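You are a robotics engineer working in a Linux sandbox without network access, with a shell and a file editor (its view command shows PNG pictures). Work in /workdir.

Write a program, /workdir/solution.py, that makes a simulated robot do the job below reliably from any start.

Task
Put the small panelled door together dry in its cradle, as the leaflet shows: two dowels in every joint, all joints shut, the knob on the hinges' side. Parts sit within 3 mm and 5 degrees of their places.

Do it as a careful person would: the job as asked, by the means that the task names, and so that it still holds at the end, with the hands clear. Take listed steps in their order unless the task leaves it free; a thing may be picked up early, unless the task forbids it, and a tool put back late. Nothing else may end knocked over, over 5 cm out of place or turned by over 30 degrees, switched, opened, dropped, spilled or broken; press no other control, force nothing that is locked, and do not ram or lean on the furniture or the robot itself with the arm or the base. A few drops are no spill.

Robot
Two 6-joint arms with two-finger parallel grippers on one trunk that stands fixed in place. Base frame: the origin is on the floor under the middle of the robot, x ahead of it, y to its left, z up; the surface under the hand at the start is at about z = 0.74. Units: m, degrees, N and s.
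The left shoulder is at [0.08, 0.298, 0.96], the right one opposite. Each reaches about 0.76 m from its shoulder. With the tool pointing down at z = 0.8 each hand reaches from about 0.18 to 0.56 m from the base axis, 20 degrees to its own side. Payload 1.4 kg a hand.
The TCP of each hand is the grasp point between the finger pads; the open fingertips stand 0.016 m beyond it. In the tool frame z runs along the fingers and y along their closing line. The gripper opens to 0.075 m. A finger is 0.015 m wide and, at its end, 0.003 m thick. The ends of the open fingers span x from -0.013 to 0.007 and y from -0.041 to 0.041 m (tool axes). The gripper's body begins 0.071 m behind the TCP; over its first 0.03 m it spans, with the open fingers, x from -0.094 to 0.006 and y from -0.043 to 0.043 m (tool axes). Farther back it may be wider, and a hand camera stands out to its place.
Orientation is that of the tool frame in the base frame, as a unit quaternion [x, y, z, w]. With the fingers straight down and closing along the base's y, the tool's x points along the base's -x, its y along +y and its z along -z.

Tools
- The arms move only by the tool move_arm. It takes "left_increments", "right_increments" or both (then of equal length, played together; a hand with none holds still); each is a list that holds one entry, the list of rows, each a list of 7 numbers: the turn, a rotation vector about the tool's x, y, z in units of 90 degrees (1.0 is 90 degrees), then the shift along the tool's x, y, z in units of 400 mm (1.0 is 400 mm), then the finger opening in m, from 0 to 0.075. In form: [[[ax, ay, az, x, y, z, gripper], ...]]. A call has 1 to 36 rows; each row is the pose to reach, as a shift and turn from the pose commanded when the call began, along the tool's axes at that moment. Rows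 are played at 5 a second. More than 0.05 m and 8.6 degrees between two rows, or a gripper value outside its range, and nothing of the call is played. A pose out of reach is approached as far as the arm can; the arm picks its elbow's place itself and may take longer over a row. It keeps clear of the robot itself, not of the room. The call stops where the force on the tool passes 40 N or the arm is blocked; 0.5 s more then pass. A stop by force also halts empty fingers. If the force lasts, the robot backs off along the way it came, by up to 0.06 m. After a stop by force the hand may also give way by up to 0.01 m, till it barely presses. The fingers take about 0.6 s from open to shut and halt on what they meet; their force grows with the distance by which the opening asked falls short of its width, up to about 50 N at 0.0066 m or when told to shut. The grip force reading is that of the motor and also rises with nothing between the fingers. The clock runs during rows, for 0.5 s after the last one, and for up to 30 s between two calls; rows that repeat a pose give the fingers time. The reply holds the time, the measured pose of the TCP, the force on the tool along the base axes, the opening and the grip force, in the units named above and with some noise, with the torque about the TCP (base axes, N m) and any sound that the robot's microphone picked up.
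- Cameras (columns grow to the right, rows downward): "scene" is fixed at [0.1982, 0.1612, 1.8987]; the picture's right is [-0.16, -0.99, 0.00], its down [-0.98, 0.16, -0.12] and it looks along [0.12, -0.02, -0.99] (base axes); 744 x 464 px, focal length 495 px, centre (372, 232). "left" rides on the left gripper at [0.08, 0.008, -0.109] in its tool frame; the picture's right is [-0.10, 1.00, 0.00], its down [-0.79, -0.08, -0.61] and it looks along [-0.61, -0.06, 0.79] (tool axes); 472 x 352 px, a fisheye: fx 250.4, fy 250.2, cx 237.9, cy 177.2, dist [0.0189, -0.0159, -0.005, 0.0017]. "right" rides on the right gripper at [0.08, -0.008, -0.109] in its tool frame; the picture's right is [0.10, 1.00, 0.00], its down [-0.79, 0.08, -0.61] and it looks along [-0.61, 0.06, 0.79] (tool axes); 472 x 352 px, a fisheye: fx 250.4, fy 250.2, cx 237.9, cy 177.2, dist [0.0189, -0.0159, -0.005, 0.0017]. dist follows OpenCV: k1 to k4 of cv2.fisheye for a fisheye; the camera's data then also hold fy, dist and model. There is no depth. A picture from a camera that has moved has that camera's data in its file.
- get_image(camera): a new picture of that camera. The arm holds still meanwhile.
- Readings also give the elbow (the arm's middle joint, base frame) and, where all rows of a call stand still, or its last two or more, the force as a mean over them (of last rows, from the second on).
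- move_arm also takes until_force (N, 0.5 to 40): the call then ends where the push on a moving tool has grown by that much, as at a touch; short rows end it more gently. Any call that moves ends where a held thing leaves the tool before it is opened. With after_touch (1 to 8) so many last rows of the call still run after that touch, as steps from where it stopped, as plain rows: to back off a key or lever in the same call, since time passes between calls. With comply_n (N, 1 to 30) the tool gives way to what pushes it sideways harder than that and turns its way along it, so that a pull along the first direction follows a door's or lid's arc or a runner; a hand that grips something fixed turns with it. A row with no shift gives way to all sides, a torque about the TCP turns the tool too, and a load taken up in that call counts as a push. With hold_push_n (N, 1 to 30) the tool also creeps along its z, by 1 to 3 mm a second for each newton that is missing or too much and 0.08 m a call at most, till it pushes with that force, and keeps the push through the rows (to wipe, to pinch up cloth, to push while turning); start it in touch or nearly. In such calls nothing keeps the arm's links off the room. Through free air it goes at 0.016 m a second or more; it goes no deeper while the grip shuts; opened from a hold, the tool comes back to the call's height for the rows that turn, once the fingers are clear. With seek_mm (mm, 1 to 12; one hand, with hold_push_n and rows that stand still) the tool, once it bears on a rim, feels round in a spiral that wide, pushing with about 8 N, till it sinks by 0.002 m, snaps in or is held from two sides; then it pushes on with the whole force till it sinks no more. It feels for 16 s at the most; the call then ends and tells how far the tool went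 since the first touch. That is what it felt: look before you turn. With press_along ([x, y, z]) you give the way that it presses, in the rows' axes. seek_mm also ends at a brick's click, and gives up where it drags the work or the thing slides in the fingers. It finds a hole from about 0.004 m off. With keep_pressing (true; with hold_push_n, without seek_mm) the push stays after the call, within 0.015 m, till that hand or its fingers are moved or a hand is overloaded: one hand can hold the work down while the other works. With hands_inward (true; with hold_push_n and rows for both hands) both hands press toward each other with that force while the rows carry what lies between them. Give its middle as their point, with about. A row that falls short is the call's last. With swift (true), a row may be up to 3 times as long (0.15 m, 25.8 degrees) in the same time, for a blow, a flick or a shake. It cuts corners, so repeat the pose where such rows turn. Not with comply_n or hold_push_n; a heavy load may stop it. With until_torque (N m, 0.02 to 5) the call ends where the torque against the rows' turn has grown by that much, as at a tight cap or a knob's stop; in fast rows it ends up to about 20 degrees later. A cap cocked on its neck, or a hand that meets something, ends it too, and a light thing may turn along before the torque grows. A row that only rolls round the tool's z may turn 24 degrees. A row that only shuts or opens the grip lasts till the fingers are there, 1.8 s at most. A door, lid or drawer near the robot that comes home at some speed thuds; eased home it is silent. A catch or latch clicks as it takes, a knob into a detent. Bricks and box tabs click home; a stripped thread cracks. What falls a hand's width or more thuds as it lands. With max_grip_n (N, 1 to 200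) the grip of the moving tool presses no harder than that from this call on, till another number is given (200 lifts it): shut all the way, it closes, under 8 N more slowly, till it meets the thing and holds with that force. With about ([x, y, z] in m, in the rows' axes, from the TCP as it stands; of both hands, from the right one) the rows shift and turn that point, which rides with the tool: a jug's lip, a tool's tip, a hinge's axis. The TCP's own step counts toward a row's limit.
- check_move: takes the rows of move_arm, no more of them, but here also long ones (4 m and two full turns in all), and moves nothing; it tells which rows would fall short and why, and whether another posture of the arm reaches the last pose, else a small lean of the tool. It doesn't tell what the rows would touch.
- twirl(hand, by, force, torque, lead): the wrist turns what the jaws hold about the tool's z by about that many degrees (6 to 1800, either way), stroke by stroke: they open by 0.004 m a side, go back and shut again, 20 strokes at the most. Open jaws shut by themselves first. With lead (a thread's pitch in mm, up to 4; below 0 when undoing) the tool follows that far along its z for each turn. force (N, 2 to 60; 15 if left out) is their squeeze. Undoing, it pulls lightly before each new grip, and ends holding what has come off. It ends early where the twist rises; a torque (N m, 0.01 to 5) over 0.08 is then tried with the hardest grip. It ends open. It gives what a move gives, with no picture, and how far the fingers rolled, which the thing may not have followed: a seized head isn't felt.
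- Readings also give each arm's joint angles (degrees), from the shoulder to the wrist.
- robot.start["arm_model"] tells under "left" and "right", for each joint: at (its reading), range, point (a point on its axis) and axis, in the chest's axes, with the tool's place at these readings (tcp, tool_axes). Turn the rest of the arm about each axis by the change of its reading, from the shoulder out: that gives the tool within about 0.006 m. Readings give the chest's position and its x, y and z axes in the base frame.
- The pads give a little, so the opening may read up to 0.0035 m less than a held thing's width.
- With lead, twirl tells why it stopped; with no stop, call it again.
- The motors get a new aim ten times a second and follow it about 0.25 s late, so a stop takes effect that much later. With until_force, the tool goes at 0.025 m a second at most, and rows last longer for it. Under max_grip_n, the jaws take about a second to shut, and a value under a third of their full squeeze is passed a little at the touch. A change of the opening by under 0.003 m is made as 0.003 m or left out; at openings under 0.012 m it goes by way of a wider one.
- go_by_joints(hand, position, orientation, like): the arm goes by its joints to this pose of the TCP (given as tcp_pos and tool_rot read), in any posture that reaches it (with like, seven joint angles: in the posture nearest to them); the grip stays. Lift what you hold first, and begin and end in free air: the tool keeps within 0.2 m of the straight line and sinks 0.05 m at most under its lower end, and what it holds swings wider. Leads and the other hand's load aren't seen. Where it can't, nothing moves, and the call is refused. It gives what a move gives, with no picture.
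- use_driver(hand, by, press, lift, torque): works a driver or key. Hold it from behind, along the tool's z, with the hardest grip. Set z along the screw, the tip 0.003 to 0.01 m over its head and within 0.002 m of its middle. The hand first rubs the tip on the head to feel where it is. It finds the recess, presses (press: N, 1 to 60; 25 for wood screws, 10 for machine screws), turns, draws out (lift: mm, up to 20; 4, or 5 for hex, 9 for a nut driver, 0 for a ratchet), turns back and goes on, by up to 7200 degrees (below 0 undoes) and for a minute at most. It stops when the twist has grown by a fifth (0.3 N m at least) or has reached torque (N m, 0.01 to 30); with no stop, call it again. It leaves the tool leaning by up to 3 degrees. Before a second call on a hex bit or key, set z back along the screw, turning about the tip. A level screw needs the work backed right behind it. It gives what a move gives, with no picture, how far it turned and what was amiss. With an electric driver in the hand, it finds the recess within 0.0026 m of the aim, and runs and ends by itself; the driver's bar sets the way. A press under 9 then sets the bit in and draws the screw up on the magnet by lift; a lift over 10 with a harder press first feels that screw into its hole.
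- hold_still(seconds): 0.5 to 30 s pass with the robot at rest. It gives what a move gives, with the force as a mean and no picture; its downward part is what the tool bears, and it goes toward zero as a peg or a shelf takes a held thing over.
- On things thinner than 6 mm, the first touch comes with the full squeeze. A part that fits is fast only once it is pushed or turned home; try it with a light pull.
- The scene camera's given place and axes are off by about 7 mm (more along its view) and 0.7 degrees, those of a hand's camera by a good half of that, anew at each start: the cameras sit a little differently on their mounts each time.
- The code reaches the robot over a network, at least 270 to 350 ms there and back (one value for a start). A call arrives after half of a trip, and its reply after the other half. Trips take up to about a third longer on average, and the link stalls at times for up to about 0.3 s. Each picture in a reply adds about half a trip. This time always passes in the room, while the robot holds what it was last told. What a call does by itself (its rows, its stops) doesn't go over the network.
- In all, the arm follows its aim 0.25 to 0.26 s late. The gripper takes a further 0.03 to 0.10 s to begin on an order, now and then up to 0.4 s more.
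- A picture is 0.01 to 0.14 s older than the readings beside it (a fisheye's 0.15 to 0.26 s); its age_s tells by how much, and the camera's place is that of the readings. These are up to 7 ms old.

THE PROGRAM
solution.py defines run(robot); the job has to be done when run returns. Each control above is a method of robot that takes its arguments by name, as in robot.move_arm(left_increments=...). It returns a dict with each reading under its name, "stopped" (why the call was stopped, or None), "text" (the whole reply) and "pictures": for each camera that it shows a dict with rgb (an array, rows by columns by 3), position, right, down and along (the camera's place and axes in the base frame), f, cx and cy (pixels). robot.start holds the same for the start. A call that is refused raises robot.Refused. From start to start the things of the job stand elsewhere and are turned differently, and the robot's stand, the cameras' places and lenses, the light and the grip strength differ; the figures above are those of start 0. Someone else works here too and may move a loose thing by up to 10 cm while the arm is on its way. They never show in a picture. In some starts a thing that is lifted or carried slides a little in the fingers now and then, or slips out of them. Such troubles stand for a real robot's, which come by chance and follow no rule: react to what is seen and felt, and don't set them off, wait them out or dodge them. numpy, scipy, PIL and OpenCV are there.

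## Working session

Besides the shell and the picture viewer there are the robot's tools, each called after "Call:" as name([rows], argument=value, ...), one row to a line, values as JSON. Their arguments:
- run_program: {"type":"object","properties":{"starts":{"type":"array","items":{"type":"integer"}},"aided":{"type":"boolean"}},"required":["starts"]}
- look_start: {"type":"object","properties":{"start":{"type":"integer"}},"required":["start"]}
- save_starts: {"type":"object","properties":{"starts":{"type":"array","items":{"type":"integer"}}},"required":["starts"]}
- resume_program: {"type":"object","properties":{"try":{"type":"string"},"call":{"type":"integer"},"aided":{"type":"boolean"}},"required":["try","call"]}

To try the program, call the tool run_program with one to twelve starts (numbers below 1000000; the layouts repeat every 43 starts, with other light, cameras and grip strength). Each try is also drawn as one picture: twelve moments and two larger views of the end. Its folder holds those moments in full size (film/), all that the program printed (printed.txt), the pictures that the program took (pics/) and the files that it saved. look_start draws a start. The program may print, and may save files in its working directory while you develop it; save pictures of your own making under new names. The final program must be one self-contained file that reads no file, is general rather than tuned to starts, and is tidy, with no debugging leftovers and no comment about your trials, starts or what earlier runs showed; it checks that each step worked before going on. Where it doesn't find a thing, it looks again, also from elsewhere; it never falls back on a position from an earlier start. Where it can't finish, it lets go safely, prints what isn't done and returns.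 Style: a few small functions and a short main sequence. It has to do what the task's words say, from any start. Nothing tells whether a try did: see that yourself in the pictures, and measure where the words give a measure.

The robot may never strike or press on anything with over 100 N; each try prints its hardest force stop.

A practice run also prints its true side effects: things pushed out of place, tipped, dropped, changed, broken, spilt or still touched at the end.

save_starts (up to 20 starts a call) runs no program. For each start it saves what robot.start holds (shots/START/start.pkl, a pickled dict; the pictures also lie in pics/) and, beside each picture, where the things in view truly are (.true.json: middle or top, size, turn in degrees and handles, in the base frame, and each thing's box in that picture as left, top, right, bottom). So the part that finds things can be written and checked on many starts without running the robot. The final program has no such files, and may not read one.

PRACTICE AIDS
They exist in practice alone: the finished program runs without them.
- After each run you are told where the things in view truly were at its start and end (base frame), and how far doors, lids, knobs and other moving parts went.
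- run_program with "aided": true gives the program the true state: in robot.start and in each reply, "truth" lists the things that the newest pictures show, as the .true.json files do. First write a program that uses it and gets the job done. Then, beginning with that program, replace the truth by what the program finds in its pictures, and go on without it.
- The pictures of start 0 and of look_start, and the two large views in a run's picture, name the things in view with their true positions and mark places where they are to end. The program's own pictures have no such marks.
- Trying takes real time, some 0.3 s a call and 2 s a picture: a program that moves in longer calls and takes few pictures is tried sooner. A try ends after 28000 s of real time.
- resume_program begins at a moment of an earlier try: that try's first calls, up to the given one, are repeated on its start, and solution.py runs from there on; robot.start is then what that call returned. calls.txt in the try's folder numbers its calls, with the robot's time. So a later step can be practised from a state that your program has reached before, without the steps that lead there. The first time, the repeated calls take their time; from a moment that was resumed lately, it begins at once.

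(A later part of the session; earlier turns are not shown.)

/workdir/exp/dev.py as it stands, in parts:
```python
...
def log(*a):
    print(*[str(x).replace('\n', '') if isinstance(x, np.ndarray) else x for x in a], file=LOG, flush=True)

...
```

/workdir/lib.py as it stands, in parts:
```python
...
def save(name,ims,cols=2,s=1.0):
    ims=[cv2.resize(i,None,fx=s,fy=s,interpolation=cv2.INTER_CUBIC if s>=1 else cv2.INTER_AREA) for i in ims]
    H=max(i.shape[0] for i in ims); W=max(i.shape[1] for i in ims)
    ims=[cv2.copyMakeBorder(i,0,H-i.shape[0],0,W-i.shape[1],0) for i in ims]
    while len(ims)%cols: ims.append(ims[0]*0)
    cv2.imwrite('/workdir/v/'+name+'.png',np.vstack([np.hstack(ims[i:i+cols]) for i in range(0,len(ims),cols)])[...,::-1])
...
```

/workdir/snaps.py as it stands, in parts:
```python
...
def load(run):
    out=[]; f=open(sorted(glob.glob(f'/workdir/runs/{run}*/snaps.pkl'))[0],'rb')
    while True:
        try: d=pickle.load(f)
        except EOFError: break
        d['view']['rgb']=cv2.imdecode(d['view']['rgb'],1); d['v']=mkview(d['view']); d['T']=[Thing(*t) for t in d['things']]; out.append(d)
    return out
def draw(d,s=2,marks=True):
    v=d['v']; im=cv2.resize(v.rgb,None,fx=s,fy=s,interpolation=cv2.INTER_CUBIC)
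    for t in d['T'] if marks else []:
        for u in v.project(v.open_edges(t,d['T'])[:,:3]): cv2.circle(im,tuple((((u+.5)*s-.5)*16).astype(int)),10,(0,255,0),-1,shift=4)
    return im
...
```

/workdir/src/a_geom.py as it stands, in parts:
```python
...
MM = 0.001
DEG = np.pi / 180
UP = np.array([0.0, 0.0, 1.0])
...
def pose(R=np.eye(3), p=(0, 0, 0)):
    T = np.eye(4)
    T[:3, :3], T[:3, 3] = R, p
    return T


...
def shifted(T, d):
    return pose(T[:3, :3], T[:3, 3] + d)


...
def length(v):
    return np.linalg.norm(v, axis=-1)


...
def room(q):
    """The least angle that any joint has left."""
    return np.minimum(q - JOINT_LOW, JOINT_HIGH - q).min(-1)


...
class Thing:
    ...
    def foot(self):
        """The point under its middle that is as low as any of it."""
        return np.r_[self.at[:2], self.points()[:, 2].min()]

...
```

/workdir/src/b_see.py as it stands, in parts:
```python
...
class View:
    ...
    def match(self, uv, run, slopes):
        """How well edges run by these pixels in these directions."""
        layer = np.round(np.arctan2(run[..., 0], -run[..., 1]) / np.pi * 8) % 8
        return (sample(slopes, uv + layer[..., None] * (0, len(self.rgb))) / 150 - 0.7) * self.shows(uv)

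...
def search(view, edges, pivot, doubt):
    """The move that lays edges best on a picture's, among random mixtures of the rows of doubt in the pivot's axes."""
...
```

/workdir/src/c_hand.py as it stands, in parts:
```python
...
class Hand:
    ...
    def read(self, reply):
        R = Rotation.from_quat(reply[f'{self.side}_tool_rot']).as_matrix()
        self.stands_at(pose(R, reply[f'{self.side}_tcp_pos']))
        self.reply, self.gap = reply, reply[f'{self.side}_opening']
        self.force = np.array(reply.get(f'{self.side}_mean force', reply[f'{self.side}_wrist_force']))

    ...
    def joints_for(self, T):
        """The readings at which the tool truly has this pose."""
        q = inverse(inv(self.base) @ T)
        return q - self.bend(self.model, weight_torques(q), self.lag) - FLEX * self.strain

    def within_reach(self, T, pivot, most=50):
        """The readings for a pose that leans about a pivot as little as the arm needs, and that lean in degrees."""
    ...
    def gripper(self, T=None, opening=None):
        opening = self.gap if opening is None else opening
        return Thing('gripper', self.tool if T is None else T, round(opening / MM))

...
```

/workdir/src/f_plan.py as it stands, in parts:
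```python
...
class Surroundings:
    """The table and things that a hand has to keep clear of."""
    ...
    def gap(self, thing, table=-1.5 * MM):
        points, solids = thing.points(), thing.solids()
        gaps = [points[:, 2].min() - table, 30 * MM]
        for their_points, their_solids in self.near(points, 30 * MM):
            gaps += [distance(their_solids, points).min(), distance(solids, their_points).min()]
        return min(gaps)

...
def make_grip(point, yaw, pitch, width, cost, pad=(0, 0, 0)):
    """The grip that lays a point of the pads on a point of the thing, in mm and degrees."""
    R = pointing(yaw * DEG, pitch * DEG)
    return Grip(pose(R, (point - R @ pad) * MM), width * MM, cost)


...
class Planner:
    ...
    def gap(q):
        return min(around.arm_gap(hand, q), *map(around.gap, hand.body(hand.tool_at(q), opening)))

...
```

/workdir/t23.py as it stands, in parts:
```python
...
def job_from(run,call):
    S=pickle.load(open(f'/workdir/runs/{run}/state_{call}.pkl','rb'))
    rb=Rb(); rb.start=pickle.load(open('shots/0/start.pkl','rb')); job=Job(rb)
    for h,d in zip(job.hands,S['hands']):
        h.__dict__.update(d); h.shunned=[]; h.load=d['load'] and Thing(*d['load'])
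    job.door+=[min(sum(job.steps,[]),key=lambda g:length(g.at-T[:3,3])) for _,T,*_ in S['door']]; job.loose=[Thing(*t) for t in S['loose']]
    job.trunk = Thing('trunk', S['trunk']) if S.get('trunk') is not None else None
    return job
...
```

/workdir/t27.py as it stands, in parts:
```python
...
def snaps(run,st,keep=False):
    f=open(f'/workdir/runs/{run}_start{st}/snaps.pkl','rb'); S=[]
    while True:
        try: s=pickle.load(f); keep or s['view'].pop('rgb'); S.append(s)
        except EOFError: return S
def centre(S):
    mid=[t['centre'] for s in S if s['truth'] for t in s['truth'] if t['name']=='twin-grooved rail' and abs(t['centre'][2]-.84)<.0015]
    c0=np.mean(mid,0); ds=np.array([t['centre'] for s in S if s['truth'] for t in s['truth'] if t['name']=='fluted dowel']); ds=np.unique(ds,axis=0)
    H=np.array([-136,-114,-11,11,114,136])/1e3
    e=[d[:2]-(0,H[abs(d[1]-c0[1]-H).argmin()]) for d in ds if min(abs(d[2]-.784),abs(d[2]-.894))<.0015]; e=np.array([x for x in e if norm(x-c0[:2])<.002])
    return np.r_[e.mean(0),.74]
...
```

```bash
cd /workdir; export OMP_NUM_THREADS=1; cat > t54.py <<'E'
from t45 import *
job=job_from('044_start89',75)
t=min((t for t in job.loose if t.kind=='dowel'),key=lambda t:length(t.at-np.array([.139,-.049,.02])))
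t=Thing('dowel',pose(p=t.at))
A=Surroundings([k for k in job.things if k.kind!='dowel' or length(k.at-t.at)>.001])
for h in job.hands:
  for p,z in product((54,57,60,63),(16,)):
    row=[]
    for yaw in range(45,90,4):
        g=make_grip((0,0,z),-yaw*h.sign,p,10,8,(2,0,12.5)); T=t.T@g.T
        q=h.joints_for(T); top,lean=h.within_reach(shifted(T,.024*UP),t.foot()+.02*UP,3)
        row.append('%d:%.0f/%.0f%s'%(yaw,A.gap(h.gripper(T,.02))/MM,q[2]/DEG,'' if top is not None and room(q)>2*DEG else 'x'))
    print(h.side,p,z,' '.join(row))
E
python t54.py; sed -n 262,330p src/a_geom.py
```

```text
left 54 16 45:-10/-74x 49:-3/-74x 53:3/-74x 57:4/-74x 61:10/-74x 65:17/-74x 69:23/-74x 73:24/-74x 77:30/-74x 81:25/-74x 85:28/-74x 89:21/-74x
left 57 16 45:-10/-58 49:-5/-69x 53:-4/-74x 57:2/-74x 61:10/-74x 65:15/-74x 69:15/-74x 73:23/-74x 77:24/-74x 81:21/-74x 85:22/-74x 89:20/-74x
left 60 16 45:-12/-48 49:-11/-53 53:-4/-63x 57:2/-74x 61:7/-74x 65:6/-74x 69:14/-74x 73:15/-74x 77:15/-74x 81:15/-74x 85:15/-74x 89:15/-74x
left 63 16 45:-12/-41 49:-11/-46 53:-5/-52 57:-2/-62x 61:-1/-74x 65:6/-74x 69:6/-74x 73:6/-74x 77:6/-74x 81:6/-74x 85:6/-74x 89:6/-74x
right 54 16 45:-2/-53 49:3/-58 53:3/-68x 57:3/-76x 61:7/-76x 65:9/-76x 69:9/-76x 73:9/-76x 77:13/-76x 81:24/-76x 85:29/-76x 89:26/-76x
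right 57 16 45:-6/-45 49:-6/-48 53:-5/-54 57:-3/-62x 61:5/-76x 65:9/-76x 69:7/-76x 73:6/-76x 77:13/-76x 81:24/-76x 85:24/-76x 89:21/-76x
right 60 16 45:-12/-38 49:-13/-42 53:-13/-46 57:-4/-51 61:5/-60x 65:6/-76x 69:8/-76x 73:6/-76x 77:13/-76x 81:15/-76x 85:15/-76x 89:15/-76x
right 63 16 45:-13/-34 49:-12/-36 53:-12/-40 57:-4/-45 61:5/-51 65:6/-62x 69:6/-76x 73:5/-76x 77:6/-76x 81:6/-76x 85:6/-76x 89:6/-76x
def rack_shape():
    holes = [ring(x, y, 11, 5.4, 8) for x in (-22.5, 22.5) for y in range(-90, 91, 36)]
    return Shape([(-43, 43, -110, 110, -11, 11)], [box_edges(-43, 43, -110, 110, -11, 11, 7)] + holes)


def rail_shape(grooves):
    edges = [box_edges(-12, 12, -25, 25, -55, 55, 3)] + [ring(0, y, z, 5.1) for y in (-11, 11) for z in (-55, 55)]
    for s, z in product(grooves, (-55, 55)):
        edges += [chain([(-3, s * 25, z), (-3, s * 19, z), (3, s * 19, z), (3, s * 25, z)], 2),
                  line((np.sign(z) * 3, s * 25, -55), (np.sign(z) * 3, s * 25, 55), 5)]
    return Shape([(-12, 12, -25, 25, -55, 55)], edges)


def panel_shape():
    """A board that is chamfered round its upper and lower ends."""
    boxes = [(-2.5, 2.5, -43, 43, -58, 58), (-1.3, 1.3, -41.8, 41.8, -60, 60)]
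    corners = [line((-1.2, y, z), (1.2, y, z), 0.5) for b in boxes for y in b[2:4] for z in b[4:]]
    return Shape(boxes, [box_edges(*boxes[0])] + [rectangle(*boxes[1][:4], z) for z in (-60, 60)] + corners)


KNOB = pose(ry(90 * DEG), (-28 * MM, 0, 3 * MM))
LEAFLET = [(-10, -211.5, -10), (-10, 211.5, -10), (135, 211.5, 258), (135, -211.5, 258)]
SHAPES = {
    'cradle': cradle_shape(),
    'hinge stile': hinge_stile_shape(),
    'rack': rack_shape(),
    'dowel': Shape([], [ring(0, 0, 20, 3.9, 12), ring(0, 0, -18.8, 4.7, 12), line((0, -5, -17), (0, -5, 17), 2.5),
                        line((0, 5, -17), (0, 5, 17), 2.5)],
                   [rod(0, 0, 5.1, -20, 20)], [ring(0, 0, z, 5, 8) for z in range(-20, 21, 5)]),
    'rail': rail_shape([]),
    'end rail': rail_shape([1]),
    'middle rail': rail_shape([-1, 1]),
    'panel': panel_shape(),
    'knob stile': Shape([(-12, 12, -150, 150, -22.5, 22.5), (-34, -12, -11, 11, -8, 14)],
                        [box_edges(-12, 12, -150, 150, -22.5, 22.5, 5)]),
    'knob': Shape([(-5, 5, -5, 5, -2, 2)], [line((0, y, -2), (0, y, 2), 0.4) for y in (-11, 11)]),
    'stand': Shape([(-30, 30, -115, 115, -14, 14)], [box_edges(-30, 30, -115, 115, -14, 14, 6)]),
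    'leaflet': Shape([], [chain(LEAFLET + LEAFLET[:1], 15)], [hull(LEAFLET + [(260, y, -10) for y in (-212, 212)])],
                     [chain(LEAFLET + LEAFLET[:1], 8)]),
    'trunk': Shape([(-60, 161, -422, 422, 790, 850), (10, 115, 250, 350, 850, 1000), (10, 115, -350, -250, 850, 1000)],
                   [line((161, -420, 795), (161, 420, 795), 8)]),
}

CAMERA_MOUNT = pose(ry(-37.75 * DEG) @ rz(90 * DEG), (0.0804, 0, -0.1094))
FINGER_BACK = [(13.5, 3.0), (6.5, 4.3), (-7.5, 6.9), (-12.5, 8.1), (-17.5, 10.0), (-27.5, 14.0), (-47.5, 22.6)]


@lru_cache(None)
def gripper_shape(opening):
    """The gripper with its camera at an opening given in mm."""
    solids, outline, edges = [], [], []
    for s in (-1, 1):
        def section(z, thick):
            return [(x, s * (opening / 2 + y), z) for x, y in ((6.7, 0), (6.7, thick), (z - 18, thick), (z - 18, 0))]
        for a, b in (((16, 3), (-12, 8)), ((-12, 8), (-52, 25)), ((-52, 25), (-71, 26))):
            solids += [hull(section(*a) + section(*b))]
            outline += [line(p, q) for p, q in zip(section(*a), section(*b))]
        outline += [chain(section(16, 3) + section(16, 3)[:1], 3)]
        edges += [chain([(6.5, s * (opening / 2 + y), z) for z, y in FINGER_BACK], 2),
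                  line((-11.3, s * opening / 2, 5), (-31.4, s * (opening / 2 + 1.2), -14), 2),
                  line((6.5, s * (opening / 2 + 1), 15.5), (6.5, s * (opening / 2 + 2), 15.5), 0.15)]
    boxes = [(-94, 7, -45, 45, -101, -66), (-90, 0, -45, 45, -210, -101), (0, 80, -14, 14, -145, -113)]
    camera = carry(CAMERA_MOUNT, np.array(list(product((-22, 22), (-13, 13), (-28, 1)))) * MM) / MM
    outline += [box_edges(*b, step=9) for b in boxes] + [line(a, b, 9) for a, b in combinations(camera, 2)]
    shape = Shape([], edges, solids + [box(*b) for b in boxes] + [hull(camera)], outline)
    shape.seen = shape.solids[:-2]
    return shape
```

```bash
cd /workdir; awk '/^MOVE @417/,/TROUBLE/' runs/044_start89/log.txt | grep -v "route\|steer [1-9][0-9 .]*\[\|truth\|locate\|seat" | cut -c1-130 | head -64; awk '/^MOVE @706/,/^==/' runs/044_start89/log.txt | grep -v "route\|steer [1-9][0-9 .]*\[\|truth\|locate\|seat" | cut -c1-130
```

```text
MOVE @417 left end rail [-158.3  133.6   55. ] yaw -37 pitch 28 -> [  0. 125. 100.] yaw -0 pitch 28 cost 1.8
  hover [ 1.1 -0.6  0.3 -0.3 -0.2  0.1] 0.93 186
    grooves [0.7 0.1]
  shades end rail [71.5  8.6]
      steer 0 [-0.3  0.7 -0.3] [ 0.1  0.  -0.   0.1  0.  -0. ]
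  shut 49.4 [-0.3  1.7 -0.9  0.1 -0.1  0.3]
  load [ 0.6  0.  -0.  -0.1  0.2 -0.1] 0.76 157
  load [ 0.2 -0.  -0.1  0.   0.2 -0.1] 0.8 155
  load [ 0.  -0.  -0.  -0.  -0.1 -0. ] 0.82 155
  load [-0.  0.  0. -0.  0. -0.] 0.8 155
      steer 0.5 [1.  1.  2.3] [ 0.1 -0.2 -0.1  0.1 -0.  -0.2]
      steer -1.5 [2.  0.8 1.7] [ 0.2  0.  -0.3  0.  -0.1 -0.1]
      steer -4 [ 1.7 -0.5  3.8] [-0.1 -0.2 -0.4  0.2  0.1  0. ]
  press 7 0 [ 2.8 -0.3 21.9] [-0.1 -0.6  0.1] [-1.1  0.6  6.3]
  press 13 12 [ 1.3 -0.7 21.4] [-0.2 -0.2  0.1] [-0.2  1.1  7.5]
  press 16 12 [ 1.3 -1.6 21.3] [-0.5 -0.4 -0.1] [ 4.5 -0.5  9.9]
  press 19 12 [ 1.2 -1.5 21. ] [-0.5 -0.3  0.1] [ 3.6 -0.6  8.8]
  press 0 0 [-0.9 -0.6 18.2] [-0.4  0.2  0. ] [ 1.6 -0.3 -0.3]
  load [ 0.1 -0.  -0.   0.   0.1  0. ] 0.82 155
  load [-0.   0.   0.   0.  -0.1  0. ] 0.83 155
  load [-0. -0.  0.  0. -0.  0.] 0.82 155
      steer 0.5 [-1.   0.2 -1.6] [ 0.1  0.2 -0.   0.1 -0.3 -0.2]
      steer -1.5 [ 0.4 -0.9  0.3] [-0.1  0.  -0.1 -0.  -0.1 -0.1]
      steer -4 [ 0.6 -0.5  2.7] [ 0.  -0.2 -0.3  0.3 -0.1 -0.1]
  press 7 0 [ 1.7 -0.6 20.7] [-0.2 -0.5  0. ] [ 2.  -0.2  8.9]
  press 13 12 [ 1.6 -1.7 21.3] [-0.3 -0.2 -0. ] [ 5.4 -1.2 10.1]
  press 16 12 [ 1.2 -2.2 20.7] [-0.7 -0.3 -0.2] [0.1 0.4 8.5]
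  press 19 12 [ 1.1 -2.1 20.7] [-0.8 -0.3  0.1] [-2.6  0.1  5. ]
  press 0 0 [-0.6  0.5 18.2] [-0.3  0.2  0.1] [ 0.6 -0.1 -0.7]
  load [ 0.1 -0.   0.   0.   0.1 -0. ] 0.83 155
  load [-0.   0.   0.  -0.  -0.1  0. ] 0.82 155
  load [-0.1  0.   0.  -0.   0.  -0. ] 0.81 155
      steer 0.5 [-0.3 -0.4 -0.6] [-0.1 -0.1  0.4 -0.3  0.1  0. ]
      steer -1.5 [ 0.9 -0.9  1.3] [-0.2 -0.2  0.1 -0.2  0.2  0.2]
      steer -4 [ 0.7 -0.2  2.9] [ 0.1 -0.1 -0.5  0.5 -0.1  0.2]
  press 7 0 [ 1.9 -0.9 20.7] [-0.3 -0.4  0.1] [-0.8  0.4  7. ]
  press 13 12 [ 2.2 -1.9 20.6] [-0.5 -0.6 -0.1] [-4.6  1.7  6.1]
  press 16 12 [ 2.8 -2.1 20.9] [-0.8 -0.4 -0.1] [ 2.3 -0.1  8.8]
  press 19 12 [ 3.1 -1.8 20.5] [-0.8 -0.6  0.1] [-4.9  1.4  7. ]
  press 0 0 [ 2.4  0.7 18.8] [-0.3 -0.5  0.4] [-1.3 -0.  -0.7]
  load [ 0.  -0.   0.1  0.1  0.1 -0.1] 0.8 155
  load [ 0.   0.  -0.  -0.  -0.1  0. ] 0.83 155
  load [-0.  0. -0. -0. -0.  0.] 0.79 155
      steer 0.5 [0.2 0.1 1.3] [-0.  -0.1 -0.2  0.2  0.2  0.2]
      steer -1.5 [ 1.9 -0.7  2.8] [-0.1 -0.2 -0.3  0.   0.1  0.2]
      steer -4 [ 1.7 -0.1  3.2] [-0.  -0.2 -0.2  0.   0.1 -0.1]
  press 7 0 [ 2.3 -0.4 21.2] [-0.1 -0.5 -0. ] [ 1.2 -0.3  7.8]
  press 13 12 [ 1.4 -1.6 21. ] [-0.6 -0.5 -0.1] [-1.4  0.7  6.1]
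  press 16 12 [ 1.  -0.6 20.9] [-0.4 -0.3 -0.1] [ 2.9 -0.8  8.5]
  press 19 12 [ 0.6 -1.  20.6] [-0.5 -0.5 -0.1] [0.  0.5 7.9]
  press 0 0 [ 0.3 -0.2 21. ] [-0.3 -0.2 -0.1] [ 0.   0.2 -0.9]
  load [-0.  -0.   0.   0.1  0.2 -0. ] 0.82 155
  load [ 0.  0. -0.  0. -0.  0.] 0.82 155
  load [-0.  0. -0. -0.  0. -0.] 0.79 155
      steer 0.5 [-0.6 -0.1 -1.5] [-0.  -0.1  0.4 -0.4 -0.  -0. ]
      steer -1.5 [ 0.4 -0.4  0.5] [-0.   0.1 -0.3  0.2 -0.   0. ]
      steer -4 [ 1.5 -1.3  3. ] [-0.1 -0.1 -0.3  0.1 -0.1 -0. ]
  press 7 0 [ 2.7 -1.7 20.8] [-0.2 -0.6 -0.1] [ 0.4 -0.2  7.6]
  press 13 12 [ 2.3 -2.3 21.2] [-0.7 -0.5 -0.3] [-1.9  1.1  6.7]
  press 16 12 [ 1.7 -1.9 20.9] [-0.7 -0.4 -0.3] [-1.8  0.8  6.3]
  press 19 12 [ 1.8 -1.  20.8] [-0.5 -0.3 -0.1] [-4.6  1.   5.8]
  press 0 0 [ 0.3  1.1 18.9] [-0.1 -0.  -0. ] [ 1.2 -0.3 -0.8]
  load [ 0.  -0.   0.1  0.   0.2  0. ] 0.82 155
  load [-0.   0.  -0.   0.  -0.1  0. ] 0.81 155
MOVE @706 left end rail [-159.   132.2   55.3] yaw -37 pitch 52 -> [  0. 125. 100.] yaw -0 pitch 52 cost 3.7
  hover [ 1.1 -0.1 -0.5  0.2  0.1  0.2] 0.79 132
    grooves [0.8 0.1]
  shades end rail [78.6 11. ]
      steer 0 [ 0.2 -0.3  0.1] [-0.   0.  -0.1  0.1  0.   0. ]
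  shut 49.4 [ 0.3 -0.7  0.2 -0.1 -0.3  0.2]
  load [ 0.4  0.2 -0.6  0.1 -0.1 -0.3] 0.78 109
  load [ 0.2 -0.1 -2.9  0.1 -0.8  0.1] 0.92 113
  load [-0.  -0.   0.1  0.   0.  -0. ] 0.83 130
  load [ 0.1 -0.  -0.  -0.  -0.   0. ] 0.83 131
      steer 0.5 [-0.6  1.   1.2] [ 0.1 -0.1 -0.3  0.6 -0.1 -0. ]
      steer -1.5 [ 0.1 -0.3  0.5] [-0.1  0.1 -0.5  0.5  0.1  0.1]
      steer -4 [1.2 1.  1.3] [ 0.   0.  -0.3  0.1  0.1 -0.3]
  press 7 0 [-3.1  1.1 11.7] [0.1 0.6 0.1] [0.8 0.1 4.2]
  press 13 12 [-5.3 -1.   4.4] [-0.2  1.2 -0.1] [0.4 0.8 4. ]
  press 16 12 [ 0.8 -1.2  3.1] [-0.3 -0.1 -0.2] [-3.2  0.4  8. ]
  press 19 12 [ 1.  -1.4  3. ] [-0.3 -0.1 -0.2] [-1.7  0.2  7.7]
  press 0 0 [-1.  -1.   0.4] [-0.2  0.3 -0.2] [-0.8  0.4 -0.9]
== checkpoint 743 t=1413 rss 303 cpu 150
```

```bash
cd /workdir; cat t38.py; cat snaps.py | head -40
```

```text
from snaps import *
import sys
out=[]
for spec in sys.argv[1:]:
    run,a,b,tag=spec.split(':'); S=load(run); sel=[d for d in S if int(a)<=d['call']<=int(b) and d['tag']==tag]
    out+=[draw(sel[0],1.3,m) for m in (0,1)]
save('m',out,2)
from lib import *
def load(run):
    out=[]; f=open(sorted(glob.glob(f'/workdir/runs/{run}*/snaps.pkl'))[0],'rb')
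    while True:
        try: d=pickle.load(f)
        except EOFError: break
        d['view']['rgb']=cv2.imdecode(d['view']['rgb'],1); d['v']=mkview(d['view']); d['T']=[Thing(*t) for t in d['things']]; out.append(d)
    return out
def draw(d,s=2,marks=True):
    v=d['v']; im=cv2.resize(v.rgb,None,fx=s,fy=s,interpolation=cv2.INTER_CUBIC)
    for t in d['T'] if marks else []:
        for u in v.project(v.open_edges(t,d['T'])[:,:3]): cv2.circle(im,tuple((((u+.5)*s-.5)*16).astype(int)),10,(0,255,0),-1,shift=4)
    return im
if __name__=='__main__':
    S=load(sys.argv[1])
    if len(sys.argv)==2: print([(i,d['tag'],d['call']) for i,d in enumerate(S)])
    else: save('m',[draw(S[abs(int(k))],2,k[0]!='-')[:480,270:670] for k in sys.argv[2:]],3)
```

```bash
cd /workdir; export OMP_NUM_THREADS=1; cat > t55.py <<'E'
from snaps import *
S=load('044_start89'); sel=[d for d in S if 417<=d['call']<=470 and d['tag']=='goal']+[d for d in S if 706<=d['call']<=743 and d['tag']=='goal']
print([d['call'] for d in sel])
for d in (sel[1],sel[-1]):
    print([(t['name'],t['centre'],t['yaw'],t['tilt']) for t in d['truth'] if abs(t['centre'][0]-.555)<.03 or 'rail' in t['name']])
save('m',[draw(d,3,m)[0:560,380:1000] for d in (sel[1],sel[-1]) for m in (0,1)],2)
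E
python t55.py
```

```text
[437, 442, 460, 465, 726, 731]
[('end rail', [0.545, 0.194, 0.865], -90.0, 0), ('twin-grooved rail', [0.544, 0.07, 0.84], 90.0, 0), ('end rail', [0.342, 0.426, 0.795], -70.0, 0), ('fluted dowel', [0.545, 0.184, 0.784], 89.0, 0), ('fluted dowel', [0.545, -0.066, 0.784], -137.0, 0), ('fluted dowel', [0.545, -0.044, 0.784], 44.0, 0), ('fluted dowel', [0.545, 0.081, 0.784], 28.0, 2)]
[('end rail', [0.545, 0.194, 0.865], -89.0, 0), ('twin-grooved rail', [0.545, 0.069, 0.84], 90.0, 0), ('end rail', [0.342, 0.426, 0.795], -70.0, 0), ('fluted dowel', [0.546, 0.183, 0.783], 90.0, 1), ('fluted dowel', [0.545, -0.066, 0.784], -137.0, 0), ('fluted dowel', [0.545, -0.044, 0.784], 44.0, 0), ('fluted dowel', [0.545, 0.081, 0.784], 28.0, 1)]
```

View /workdir/v/m.png

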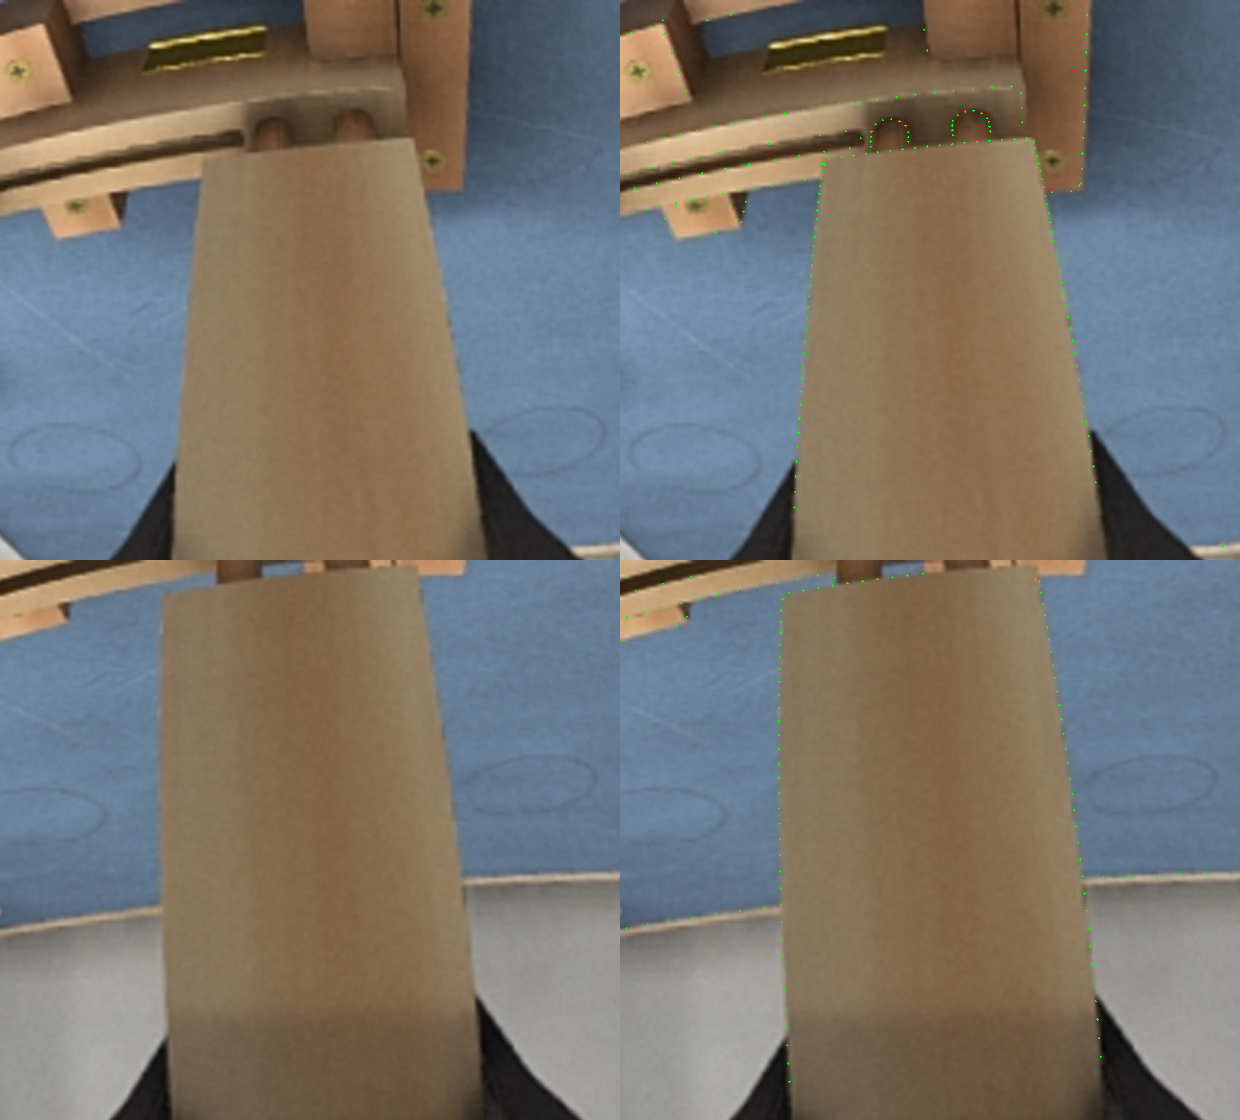

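```bash
cd /workdir; export OMP_NUM_THREADS=1; cat > t56.py <<'E'
import re,glob,sys
import numpy as np
np.set_printoptions(precision=2,suppress=True,linewidth=200)
rows={'dowel':[], 'rail':[], 'stile':[]}
num=r'\[\s*(\S+)\s+(\S+)\s+(\S+?)\s*\]'
for f in sorted(sum([glob.glob(f'runs/{r}_start*/log.txt') for r in sys.argv[1:]],[])):
    txt=open(f).read()
    base={m[1]:np.array([float(m[2]),float(m[3])]) for m in re.finditer(r'\n?(left|right) \d+ \d+ '+num,txt)}
    for blk in re.split(r'\n(?=(?:AGAIN )?MOVE)',txt)[1:]:
        head=blk.split('\n')[0]
        if 'table' in head or 'panel' in head or 'AGAIN' in head: continue
        kind=[k for k in rows if k in head][0]; side=head.split()[2]
        m=re.search(r'-> '+num+r' yaw (\S+) pitch (\S+)',head); gy=float(m[2]); yaw=np.radians(float(m[4])); pitch=float(m[5])
        st={}; n=0
        L=blk.split('\n')
        for i,l in enumerate(L):
            m=re.match(r'      steer (\S+) '+num,l)
            if m: st[m[1]]=np.array([float(m[k]) for k in (2,3,4)])
            m=re.match(r'  press 7 0 '+num,l)
            if m:
                nxt=[x for x in L[i+1:] if x.startswith(('  press 0','  press 3','=='))]
                m0=re.match(r'  press \d 0 '+num,nxt[0]) if nxt else None
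                ok=(not m0) or float(m0[3])<10
                if n<2 and '0.5' in st:
                    r=np.array([0,gy])-base[side]; r/=np.linalg.norm(r)
                    rows[kind].append([ok,n,yaw,pitch,*r,*st['2'],*st['0.5'],*st['-1.5'],*st['-4'],float(m[3])])
                n+=1
for k,R in rows.items():
    R=np.array(R,float); ok=R[:,0]>0; print(k,len(R),ok.mean())
    for name,d in (('radial',R[:,4:6]),('sight',np.c_[np.cos(R[:,2]),np.sin(R[:,2])])):
        for j,s in ((6,'2'),(9,'.5'),(12,'-1.5')):
            e=R[:,j:j+2]; a=(e*d).sum(1); b=e[:,1]*d[:,0]-e[:,0]*d[:,1]
            print('  ',name,s,'ok',np.array([a[ok].mean(),a[ok].std(),b[ok].mean(),b[ok].std(),R[ok,j+2].mean()]),'miss',np.array([a[~ok].mean(),a[~ok].std(),b[~ok].mean(),b[~ok].std(),R[~ok,j+2].mean()]))
    e=R[:,9:11]; d=R[:,4:6]; a=(e*d).sum(1)
    print('  by radial err',[(lo,int(((a>=lo)&(a<lo+.5)).sum()),round(float(ok[(a>=lo)&(a<lo+.5)].mean()),2)) for lo in np.arange(-1.5,2,.5) if ((a>=lo)&(a<lo+.5)).any()])
    print('  by pitch',[(p,int((R[:,3]==p).sum()),round(float(ok[R[:,3]==p].mean()),2)) for p in np.unique(R[:,3]).tolist()])
E
python t56.py 042 044 2>/dev/null
```

```text
dowel 294 0.8095238095238095
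   radial 2 ok [-0.08  0.69 -0.04  0.58 -0.09] miss [ 0.27  0.75 -0.1   0.54  0.4 ]
   radial .5 ok [-0.01  0.62  0.    0.52  0.23] miss [ 0.54  0.71 -0.07  0.61  0.95]
   radial -1.5 ok [ 0.23  0.63 -0.05  0.55  0.92] miss [ 1.27  0.7  -0.02  0.52  2.51]
   sight 2 ok [-0.07  0.7  -0.02  0.57 -0.09] miss [ 0.23  0.75 -0.12  0.55  0.4 ]
   sight .5 ok [-0.01  0.6   0.02  0.53  0.23] miss [ 0.5   0.7  -0.09  0.65  0.95]
   sight -1.5 ok [ 0.21  0.61 -0.02  0.58  0.92] miss [ 1.24  0.67 -0.09  0.64  2.51]
  by radial err [(np.float64(-1.5), 9, 0.78), (np.float64(-1.0), 47, 0.98), (np.float64(-0.5), 78, 0.91), (np.float64(0.0), 80, 0.76), (np.float64(0.5), 50, 0.74), (np.float64(1.0), 22, 0.59), (np.float64(1.5), 6, 0.33)]
  by pitch [(-46.0, 2, 1.0), (-5.0, 3, 1.0), (8.0, 15, 1.0), (20.0, 152, 0.93), (32.0, 69, 0.7), (44.0, 41, 0.63), (53.0, 12, 0.25)]
rail 73 0.958904109589041
   radial 2 ok [-0.03  0.68  0.04  0.58  0.05] miss [0.57 0.59 0.99 0.22 0.33]
   radial .5 ok [0.15 0.72 0.13 0.59 0.53] miss [0.46 1.1  0.53 0.5  0.4 ]
   radial -1.5 ok [0.52 0.82 0.09 0.52 0.97] miss [1.47 0.64 0.24 0.82 1.57]
   sight 2 ok [-0.1   0.67 -0.03  0.58  0.05] miss [0.83 0.69 0.67 0.29 0.33]
   sight .5 ok [0.17 0.71 0.05 0.62 0.53] miss [0.53 1.11 0.23 0.61 0.4 ]
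   sight -1.5 ok [0.44 0.82 0.13 0.58 0.97] miss [ 1.43  0.73 -0.3   0.78  1.57]
  by radial err [(np.float64(-1.5), 5, 0.8), (np.float64(-1.0), 10, 1.0), (np.float64(-0.5), 17, 1.0), (np.float64(0.0), 18, 1.0), (np.float64(0.5), 11, 0.91), (np.float64(1.0), 8, 1.0), (np.float64(1.5), 3, 0.67)]
  by pitch [(15.0, 33, 1.0), (28.0, 22, 0.91), (40.0, 9, 1.0), (52.0, 6, 0.83), (64.0, 3, 1.0)]
stile 12 0.8333333333333334
   radial 2 ok [-0.05  0.58  0.25  0.59 -0.08] miss [0.59 0.49 0.7  0.72 0.1 ]
   radial .5 ok [0.13 0.23 0.12 0.48 0.32] miss [1.15 0.01 0.92 0.59 0.95]
   radial -1.5 ok [0.08 0.34 0.1  0.54 0.46] miss [ 1.54  0.02 -0.54  0.38  1.85]
   sight 2 ok [-0.27  0.63  0.09  0.53 -0.08] miss [ 0.45  0.85 -0.8   0.2   0.1 ]
   sight .5 ok [-0.08  0.45  0.1   0.31  0.32] miss [ 0.45  0.55 -1.4   0.2   0.95]
   sight -1.5 ok [-0.18  0.53  0.23  0.26  0.46] miss [-1.05  0.35 -1.25  0.15  1.85]
  by radial err [(np.float64(-0.5), 2, 1.0), (np.float64(0.0), 8, 1.0), (np.float64(1.0), 2, 0.0)]
  by pitch [(-15.0, 1, 1.0), (-0.0, 5, 0.6), (15.0, 4, 1.0), (30.0, 2, 1.0)]
```

```bash
cd /workdir; cat t27.py; sed -n 1,193p src/b_see.py
```

```text
# along-ray error of the in-hand position at each stage
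import pickle,glob,sys,numpy as np
from numpy.linalg import inv,norm
np.set_printoptions(precision=1,suppress=True,linewidth=200)
def snaps(run,st,keep=False):
    f=open(f'/workdir/runs/{run}_start{st}/snaps.pkl','rb'); S=[]
    while True:
        try: s=pickle.load(f); keep or s['view'].pop('rgb'); S.append(s)
        except EOFError: return S
def centre(S):
    mid=[t['centre'] for s in S if s['truth'] for t in s['truth'] if t['name']=='twin-grooved rail' and abs(t['centre'][2]-.84)<.0015]
    c0=np.mean(mid,0); ds=np.array([t['centre'] for s in S if s['truth'] for t in s['truth'] if t['name']=='fluted dowel']); ds=np.unique(ds,axis=0)
    H=np.array([-136,-114,-11,11,114,136])/1e3
    e=[d[:2]-(0,H[abs(d[1]-c0[1]-H).argmin()]) for d in ds if min(abs(d[2]-.784),abs(d[2]-.894))<.0015]; e=np.array([x for x in e if norm(x-c0[:2])<.002])
    return np.r_[e.mean(0),.74]
def cases(S):
    c=centre(S)
    for i,s in enumerate(S):
        if s['tag']=='hover' and s['things'][0][0]=='dowel' and [x['tag'] for x in S[i+1:i+7]]==['load','load','load','goal','load','goal']:
            tr=[]
            for g in (S[i+4],S[i+6]):
                ds=[np.array(t['centre'])-c for t in g['truth'] if t['name']=='fluted dowel']; T=g['things'][-1][1]
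                d=min(ds,key=lambda d:norm(d-T[:3,3]))
                if norm(d-T[:3,3])<.012: tr.append((inv(g['view']['T'])@np.r_[d,1])[:3])
            if tr: yield i,np.mean(tr,0)
if __name__=='__main__':
  R=[]
  for st in map(int,sys.argv[2:]):
    S=snaps(sys.argv[1],st); r=[]
    for i,p in cases(S):
        ray=p/norm(p); row=[((inv(S[k]['view']['T'])@S[k]['things'][-1][1])[:3,3]-p)@ray*1000 for k in (i+1,i+2,i+3,i+5)]
        r.append(row)
    r=np.array(r); print(st,'first',r[:,0],'\n   last ',r[:,3]); R+=list(r)
  R=np.array(R); print(R.mean(0),R.std(0))

# ---------------------------------------------------------------- pictures

class View:
    """A picture with its camera's pose T, and the gripper that shows in it."""

    def __init__(self, picture, T, gripper):
        self.rgb, self.T, self.gripper = np.asarray(picture['rgb']), T, gripper
        self.focal = np.array([picture['f'], picture['fy']])
        self.centre = np.array([picture['cx'], picture['cy']])
        self.fisheye = picture['dist']

    @property
    def eye(self):
        return self.T[:3, 3]

    def move(self, T):
        """Gives the camera another pose; its gripper goes with it."""
        self.gripper.T = T @ inv(self.T) @ self.gripper.T
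        self.T = T

    @cached_property
    def tones(self):
        """Brightness and red minus blue, in linear light."""
        light = cv2.GaussianBlur((self.rgb.astype(np.float32) / 255 + 0.02) ** 2, (0, 0), 0.6)
        return np.dstack([light.mean(-1), 1.3 * (light[..., 0] - light[..., 2])])

    @cached_property
    def warmth(self):
        """Near zero on the blue table, a third on grey things and over a half on wood."""
        colour = cv2.GaussianBlur(self.rgb.astype(np.float32), (0, 0), 0.7) + 6
        warmth = np.log(colour[..., 0] / colour[..., 2])
        return warmth - min(np.percentile(warmth, 8), -0.2)

    def strange_wood(self, known):
        """One where wood shows on the table that belongs to no known thing."""
        table = np.zeros(self.warmth.shape, np.uint8)
        cv2.fillPoly(table, [self.project(rectangle(-251, 411, -601, 598, 0, 20)[:, :3]).astype(np.int32)], 1)
        for thing in known:
            outline = cv2.convexHull(self.project(thing.points()).round().astype(np.int32))
            cv2.fillPoly(table, [outline], 0)
            cv2.polylines(table, [outline], True, 0, 3)
        return table * (self.warmth > 0.5)

    def misses(self, thing, things):
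        """Does bare table show where a thing should?"""
        points = (0.7 * thing.points() + 0.3 * thing.at)[::1 + len(thing.shape.points) // 60]
        seen = self.clear(points, [t for t in things if t is not thing])
        blue = cv2.erode((self.warmth < 0.15).astype(np.uint8), np.ones((7, 7)))
        return seen.mean() > 0.4 and sample(blue, self.project(points[seen])).mean() > 0.5

    def slopes(self, leeway):
        """Eight pictures, one under the other: how surely an edge of each direction lies within so many pixels."""
        du, dv = np.gradient(self.tones, axis=(1, 0))
        slopes = np.dstack([length(du * np.cos(a) + dv * np.sin(a)) for a in np.arange(8) * np.pi / 8])
        steepest = slopes.max(-1, keepdims=True) + 1e-9
        slopes = np.clip(8 * steepest / self.tones[..., :1] ** 0.75 - 0.4, 0, 1) * (slopes / steepest) ** 6
        slopes = cv2.dilate(slopes.astype(np.float32), np.ones((2 * leeway - 1,) * 2))
        slopes = cv2.GaussianBlur(slopes, (0, 0), leeway / 2)
        return np.vstack(np.moveaxis(105 + 150 * slopes - 105 * slopes.mean(-1, keepdims=True), -1, 0)).round().astype(np.uint8)

    def match(self, uv, run, slopes):
        """How well edges run by these pixels in these directions."""
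        layer = np.round(np.arctan2(run[..., 0], -run[..., 1]) / np.pi * 8) % 8
        return (sample(slopes, uv + layer[..., None] * (0, len(self.rgb))) / 150 - 0.7) * self.shows(uv)

    def project(self, points, T=None):
        T = self.T if T is None else T
        local = (points - T[..., None, :3, 3]) @ T[..., :3, :3]
        off_axis = np.maximum(np.hypot(local[..., 0], local[..., 1]), 1e-9)
        angle = np.minimum(np.arctan2(off_axis, local[..., 2]), 1.5)
        radius = angle * np.polyval([*self.fisheye[::-1], 1], angle ** 2)
        return local[..., :2] * (radius / off_axis)[..., None] * self.focal + self.centre

    def shows(self, uv):
        inside = np.all((uv > 4) & (uv < np.array(self.rgb.shape[1::-1]) - 5), axis=-1)
        return inside & (length(uv - self.centre) < 255)

    def clear(self, points, things):
        """Which points the view shows, past these things and its own gripper."""
        clear = self.shows(self.project(points))
        solids = np.concatenate([self.gripper.shape.seen @ inv(self.gripper.T)] + [t.solids() for t in things])
        points = points[clear]
        points = points + (self.eye - points) * (2.5 * MM / length(self.eye - points))[:, None]
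        clear[clear] = ~hidden(self.eye, points, solids, 0.8 * MM)
        return clear

    def open_edges(self, thing, others):
        """The thing's edge samples that this view can see."""
        edges = thing.edges(self.eye)
        if thing.kind == 'gripper':
            return edges
        return edges[self.clear(edges[:, :3], [t for t in others if t is not thing])]

    def find_edges(self, points, directions, reach):
        """Per edge sample: pixels that it moves across per metre, pixels to the edge found, and its strength."""
        uv = self.project(points)
        rates = np.stack([self.project(points + 1e-4 * axis) - uv for axis in np.eye(3)], -1) / 1e-4
        along = (rates @ directions[..., None])[..., 0]
        along /= length(along)[:, None] + 1e-9
        across, steps = along[:, ::-1] * [1, -1], np.arange(-reach - 1, reach + 1.01, 0.5)
        strip = uv[:, None] + steps[:, None] * across[:, None]
        profile = sum(sample(self.tones, strip + k * along[:, None], cv2.INTER_CUBIC) for k in (-1, 0, 1)) / 3
        slope = 4 * length(profile[:, 2:] - profile[:, :-2]) / profile[..., 0].mean(1)[:, None].clip(1e-3) ** 0.75
        before, here, after, steps = slope[:, :-2], slope[:, 1:-1], slope[:, 2:], steps[2:-2]
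        peaks = here * ((here >= before) & (here > after))
        best = np.arange(len(uv)), (np.minimum(peaks, 1 + 0.2 * peaks) * np.exp(-1.5 * (steps / reach) ** 2)).argmax(1)
        fine = (before - after)[best] / np.minimum((before - 2 * here + after)[best], -1e-6)
        return (across[:, None] @ rates)[:, 0], steps[best[1]] + 0.25 * fine.clip(-1, 1), peaks[best]


def sample(image, uv, how=cv2.INTER_LINEAR):
    if not uv.size:
        return np.zeros(uv.shape[:-1] + image.shape[2:])
    rows = np.resize(uv.astype(np.float32), (uv.size // 1024 + 1, 512, 2))
    found = cv2.remap(image, rows, None, how, borderMode=cv2.BORDER_REPLICATE)
    return found.reshape(-1, *image.shape[2:])[:uv.size // 2].reshape(uv.shape[:-1] + image.shape[2:])


@dataclass
class Fit:
    move: np.ndarray
    information: np.ndarray
    support: float
    samples: int


def spread(*sigmas):
    """Standard deviations of a pose, from three in mm and three in degrees."""
    return np.maximum(np.array(sigmas, float), 1e-3) * ([MM] * 3 + [DEG] * 3)


def align(group, views, others, sigma, pivot=None, reaches=(4, 3, 2, 1.5), radius=np.inf, move=np.eye(4)):
    """Finds how a group of things must move for its edges to fit the views: by about sigma, in the pivot's axes.

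    Only the edges within a radius of the pivot count. They are first sought where the given move takes them.
    """
    pivot = group[0].T if pivot is None else pivot
    seen = [(view, np.vstack([view.open_edges(thing, others) for thing in group])) for view in views]
    seen = [(view, edges[near]) for view, edges in seen if (near := length(edges[:, :3] - pivot[:3, 3]) < radius).any()]
    x = untwist(inv(pivot) @ move @ pivot)
    if not seen:
        return Fit(move, np.zeros((6, 6)), 0.0, 0)
    for reach in reaches:
        found = []
        for view, edges in seen:
            points = carry(move, edges[:, :3])
            rates, gap, strength = view.find_edges(points, edges[:, 3:] @ move[:3, :3].T, reach)
            turning = np.cross(points - carry(pivot, x[:3]), rates)
            found.append(np.c_[rates @ pivot[:3, :3], turning @ pivot[:3, :3], gap, strength])
        found = np.vstack(found)
        J, gap, trust = found[:, :6], found[:, 6], np.clip(2 * found[:, 7] - 0.4, 0, 1)
        step = np.zeros(6)
        for width in (0.8, 0.5, 0.3, 0.25):
            weight = 4 * trust / (1 + ((gap - J @ step) / (width * reach)) ** 2) ** 2
            information = J.T @ (weight[:, None] * J)
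            step = np.linalg.solve(information + np.diag(sigma ** -2.0), J.T @ (weight * gap) - x / sigma ** 2)
        x += step
        move = pivot @ twist(x) @ inv(pivot)
    return Fit(move, information, np.mean(trust * (abs(gap - J @ step) < 0.6)), len(gap))


def locate(view, landmarks, others, sigma, attempts):
    """Corrects a view's pose by the edges of things whose places are known: by the best of fits with different reaches."""
    fit = max((align(landmarks, [view], others, sigma, view.T, reaches) for reaches in attempts),
              key=lambda fit: fit.support - length(carry(fit.move, view.gripper.at) - view.gripper.at) / (100 * MM))
    view.move(inv(fit.move) @ view.T)
    return fit


CRADLE = [Thing('cradle', np.eye(4)), Thing('hinge stile', pose(p=(0, 0, 22.5 * MM)))]


def search(view, edges, pivot, doubt):
    """The move that lays edges best on a picture's, among random mixtures of the rows of doubt in the pivot's axes."""
    edges = edges[::1 + len(edges) // 300]
    run = view.project(edges[:, :3] + 1e-4 * edges[:, 3:]) - view.project(edges[:, :3])
    random, mixtures = np.random.default_rng(0), np.zeros((1, len(doubt)))
    for count, scale, leeway in ((1500, 1.3, 5), (500, 0.35, 4), (350, 0.2, 2), (250, 0.1, 1)):
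        mixtures = np.resize(mixtures, (count * len(doubt), len(doubt)))
        mixtures[30:] += scale * random.normal(size=mixtures[30:].shape)
        moves = pivot @ twists(mixtures @ doubt) @ inv(pivot)
        slopes = view.slopes(leeway)
        score = np.concatenate([view.match(view.project(carry(part, edges[:, :3])), run, slopes).mean(1)
                                for part in np.array_split(moves, 3 * len(doubt))])
        order = np.argsort(0.003 * (mixtures ** 2).sum(1) - score)[:30]
        mixtures = mixtures[order]
    return moves[order[0]]


def camera_pose(picture):
    axes = np.array([picture['right'], picture['down'], picture['along']]).T
    return pose(Rotation.from_matrix(axes).as_matrix(), picture['position'])
```

```bash
cd /workdir; export OMP_NUM_THREADS=1; cat > t57.py <<'E'
from t27 import *
R=[]
for d in sorted(glob.glob('runs/044_start*')+glob.glob('runs/042_start*')):
    run,st=d.split('/')[1].split('_start')
    try: S=snaps(run,st); c=centre(S)
    except Exception as e: continue
    if np.isnan(c).any(): continue
    for i,s in enumerate(S):
        if s['tag']=='hover' and s['things'][0][0]=='dowel' and [x['tag'] for x in S[i+1:i+7]]==['load','load','load','goal','load','goal']:
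            for g in (S[i+4],S[i+6]):
                ds=[np.array(t['centre'])-c for t in g['truth'] if t['name']=='fluted dowel']; T=g['things'][-1][1]
                if not ds: continue
                dd=min(ds,key=lambda d:norm(d-T[:3,3])); G=g['view']['gripper'][0]
                if norm(dd-T[:3,3])<.012:
                    across=G[:3,1]*(1,1,0); across/=norm(across); fwd=np.cross(across,[0,0,1.])
                    e=(dd-T[:3,3])*1000; up=T[:3,2]*np.sign(T[2,2])
                    R.append([round(np.degrees(np.arctan2(-G[2,0],-G[2,2]))),e@fwd,e@across,e[2],np.degrees(up@fwd),int(st),T[2,3]>.12])
R=np.array(R); np.save('r57',R)
np.set_printoptions(precision=2)
for lo,hi in ((-60,-30),(-10,14),(14,26),(26,38),(38,48),(48,60)):
    k=(R[:,0]>=lo)&(R[:,0]<hi); print(lo,hi,k.sum(),R[k,1:5].mean(0),R[k,1:5].std(0))
for st in np.unique(R[:,5]):
    k=R[:,5]==st; print(int(st),k.sum(),round(R[k,0].mean()),R[k,1:5].mean(0),R[k,1:5].std(0))
E
python t57.py 2>&1 | grep -v Warn
```

```text
  return _methods._mean(a, axis=axis, dtype=dtype,
  ret = ret.dtype.type(ret / rcount)
-60 -30 4 [ 0.41 -0.34 -0.42 -0.07] [0.28 0.33 0.27 0.14]
-10 14 32 [ 0.36 -0.19 -0.65  0.28] [0.54 0.52 0.45 0.72]
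14 26 242 [ 0.45 -0.05 -0.73  0.03] [0.72 0.51 0.55 0.38]
26 38 88 [ 1.37  0.1  -0.98 -0.03] [0.95 0.4  0.62 0.49]
38 48 48 [ 1.83 -0.13 -0.58 -0.1 ] [1.19 0.41 0.42 0.48]
48 60 12 [ 2.48  0.32 -0.31 -0.24] [1.14 0.57 0.38 0.56]
52 16 32 [ 0.6  -0.02 -0.44 -0.02] [0.84 0.37 0.6  0.29]
54 22 27 [ 1.2   0.3  -0.91  0.23] [1.07 0.5  0.77 0.47]
57 8 26 [ 1.15 -0.37 -0.58  0.06] [1.32 0.23 0.42 0.21]
58 20 28 [ 0.77 -0.03 -0.71 -0.1 ] [0.96 0.43 0.45 0.43]
64 18 19 [ 0.8  -0.18 -0.95 -0.  ] [1.06 0.48 0.68 0.32]
67 22 31 [ 0.88 -0.14 -0.69 -0.01] [1.37 0.44 0.47 0.53]
69 20 34 [ 1.25 -0.04 -0.64 -0.07] [1.46 0.45 0.66 0.43]
75 12 22 [ 1.28  0.13 -0.58 -0.19] [0.7  0.54 0.43 0.38]
77 20 22 [ 0.59  0.13 -0.97 -0.06] [0.84 0.4  0.4  0.33]
79 12 27 [ 0.79  0.06 -0.57 -0.18] [1.09 0.41 0.54 0.39]
81 12 35 [ 1.26  0.22 -0.56 -0.44] [1.16 0.28 0.28 0.37]
89 16 28 [ 1.32  0.25 -1.07 -0.12] [1.03 0.58 0.4  0.64]
96 20 23 [ 0.96 -0.14 -0.92  0.11] [1.04 0.38 0.47 0.4 ]
99 20 32 [ 1.09  0.04 -0.73 -0.19] [1.21 0.47 0.46 0.45]
103 24 15 [ 0.32 -0.05 -0.59  0.18] [0.53 0.53 0.44 0.5 ]
105 20 19 [ 0.96  0.38 -1.13  0.12] [0.64 0.33 0.65 0.34]
108 22 28 [ 0.88  0.09 -0.72  0.  ] [0.97 0.33 0.43 0.36]
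111 20 24 [ 1.07 -0.3  -0.87  0.04] [1.24 0.38 0.65 0.38]
113 18 26 [ 0.88 -0.02 -0.8   0.07] [0.69 0.37 0.47 0.36]
114 20 28 [ 0.71 -0.31 -0.66  0.05] [0.64 0.49 0.56 0.4 ]
116 24 25 [ 0.62 -0.3  -0.64 -0.06] [0.67 0.57 0.47 0.35]
119 22 20 [ 0.62 -0.17 -0.69  0.14] [0.78 0.6  0.53 0.32]
121 18 11 [ 0.06 -0.15 -0.43  0.41] [0.62 0.44 0.44 0.83]
```

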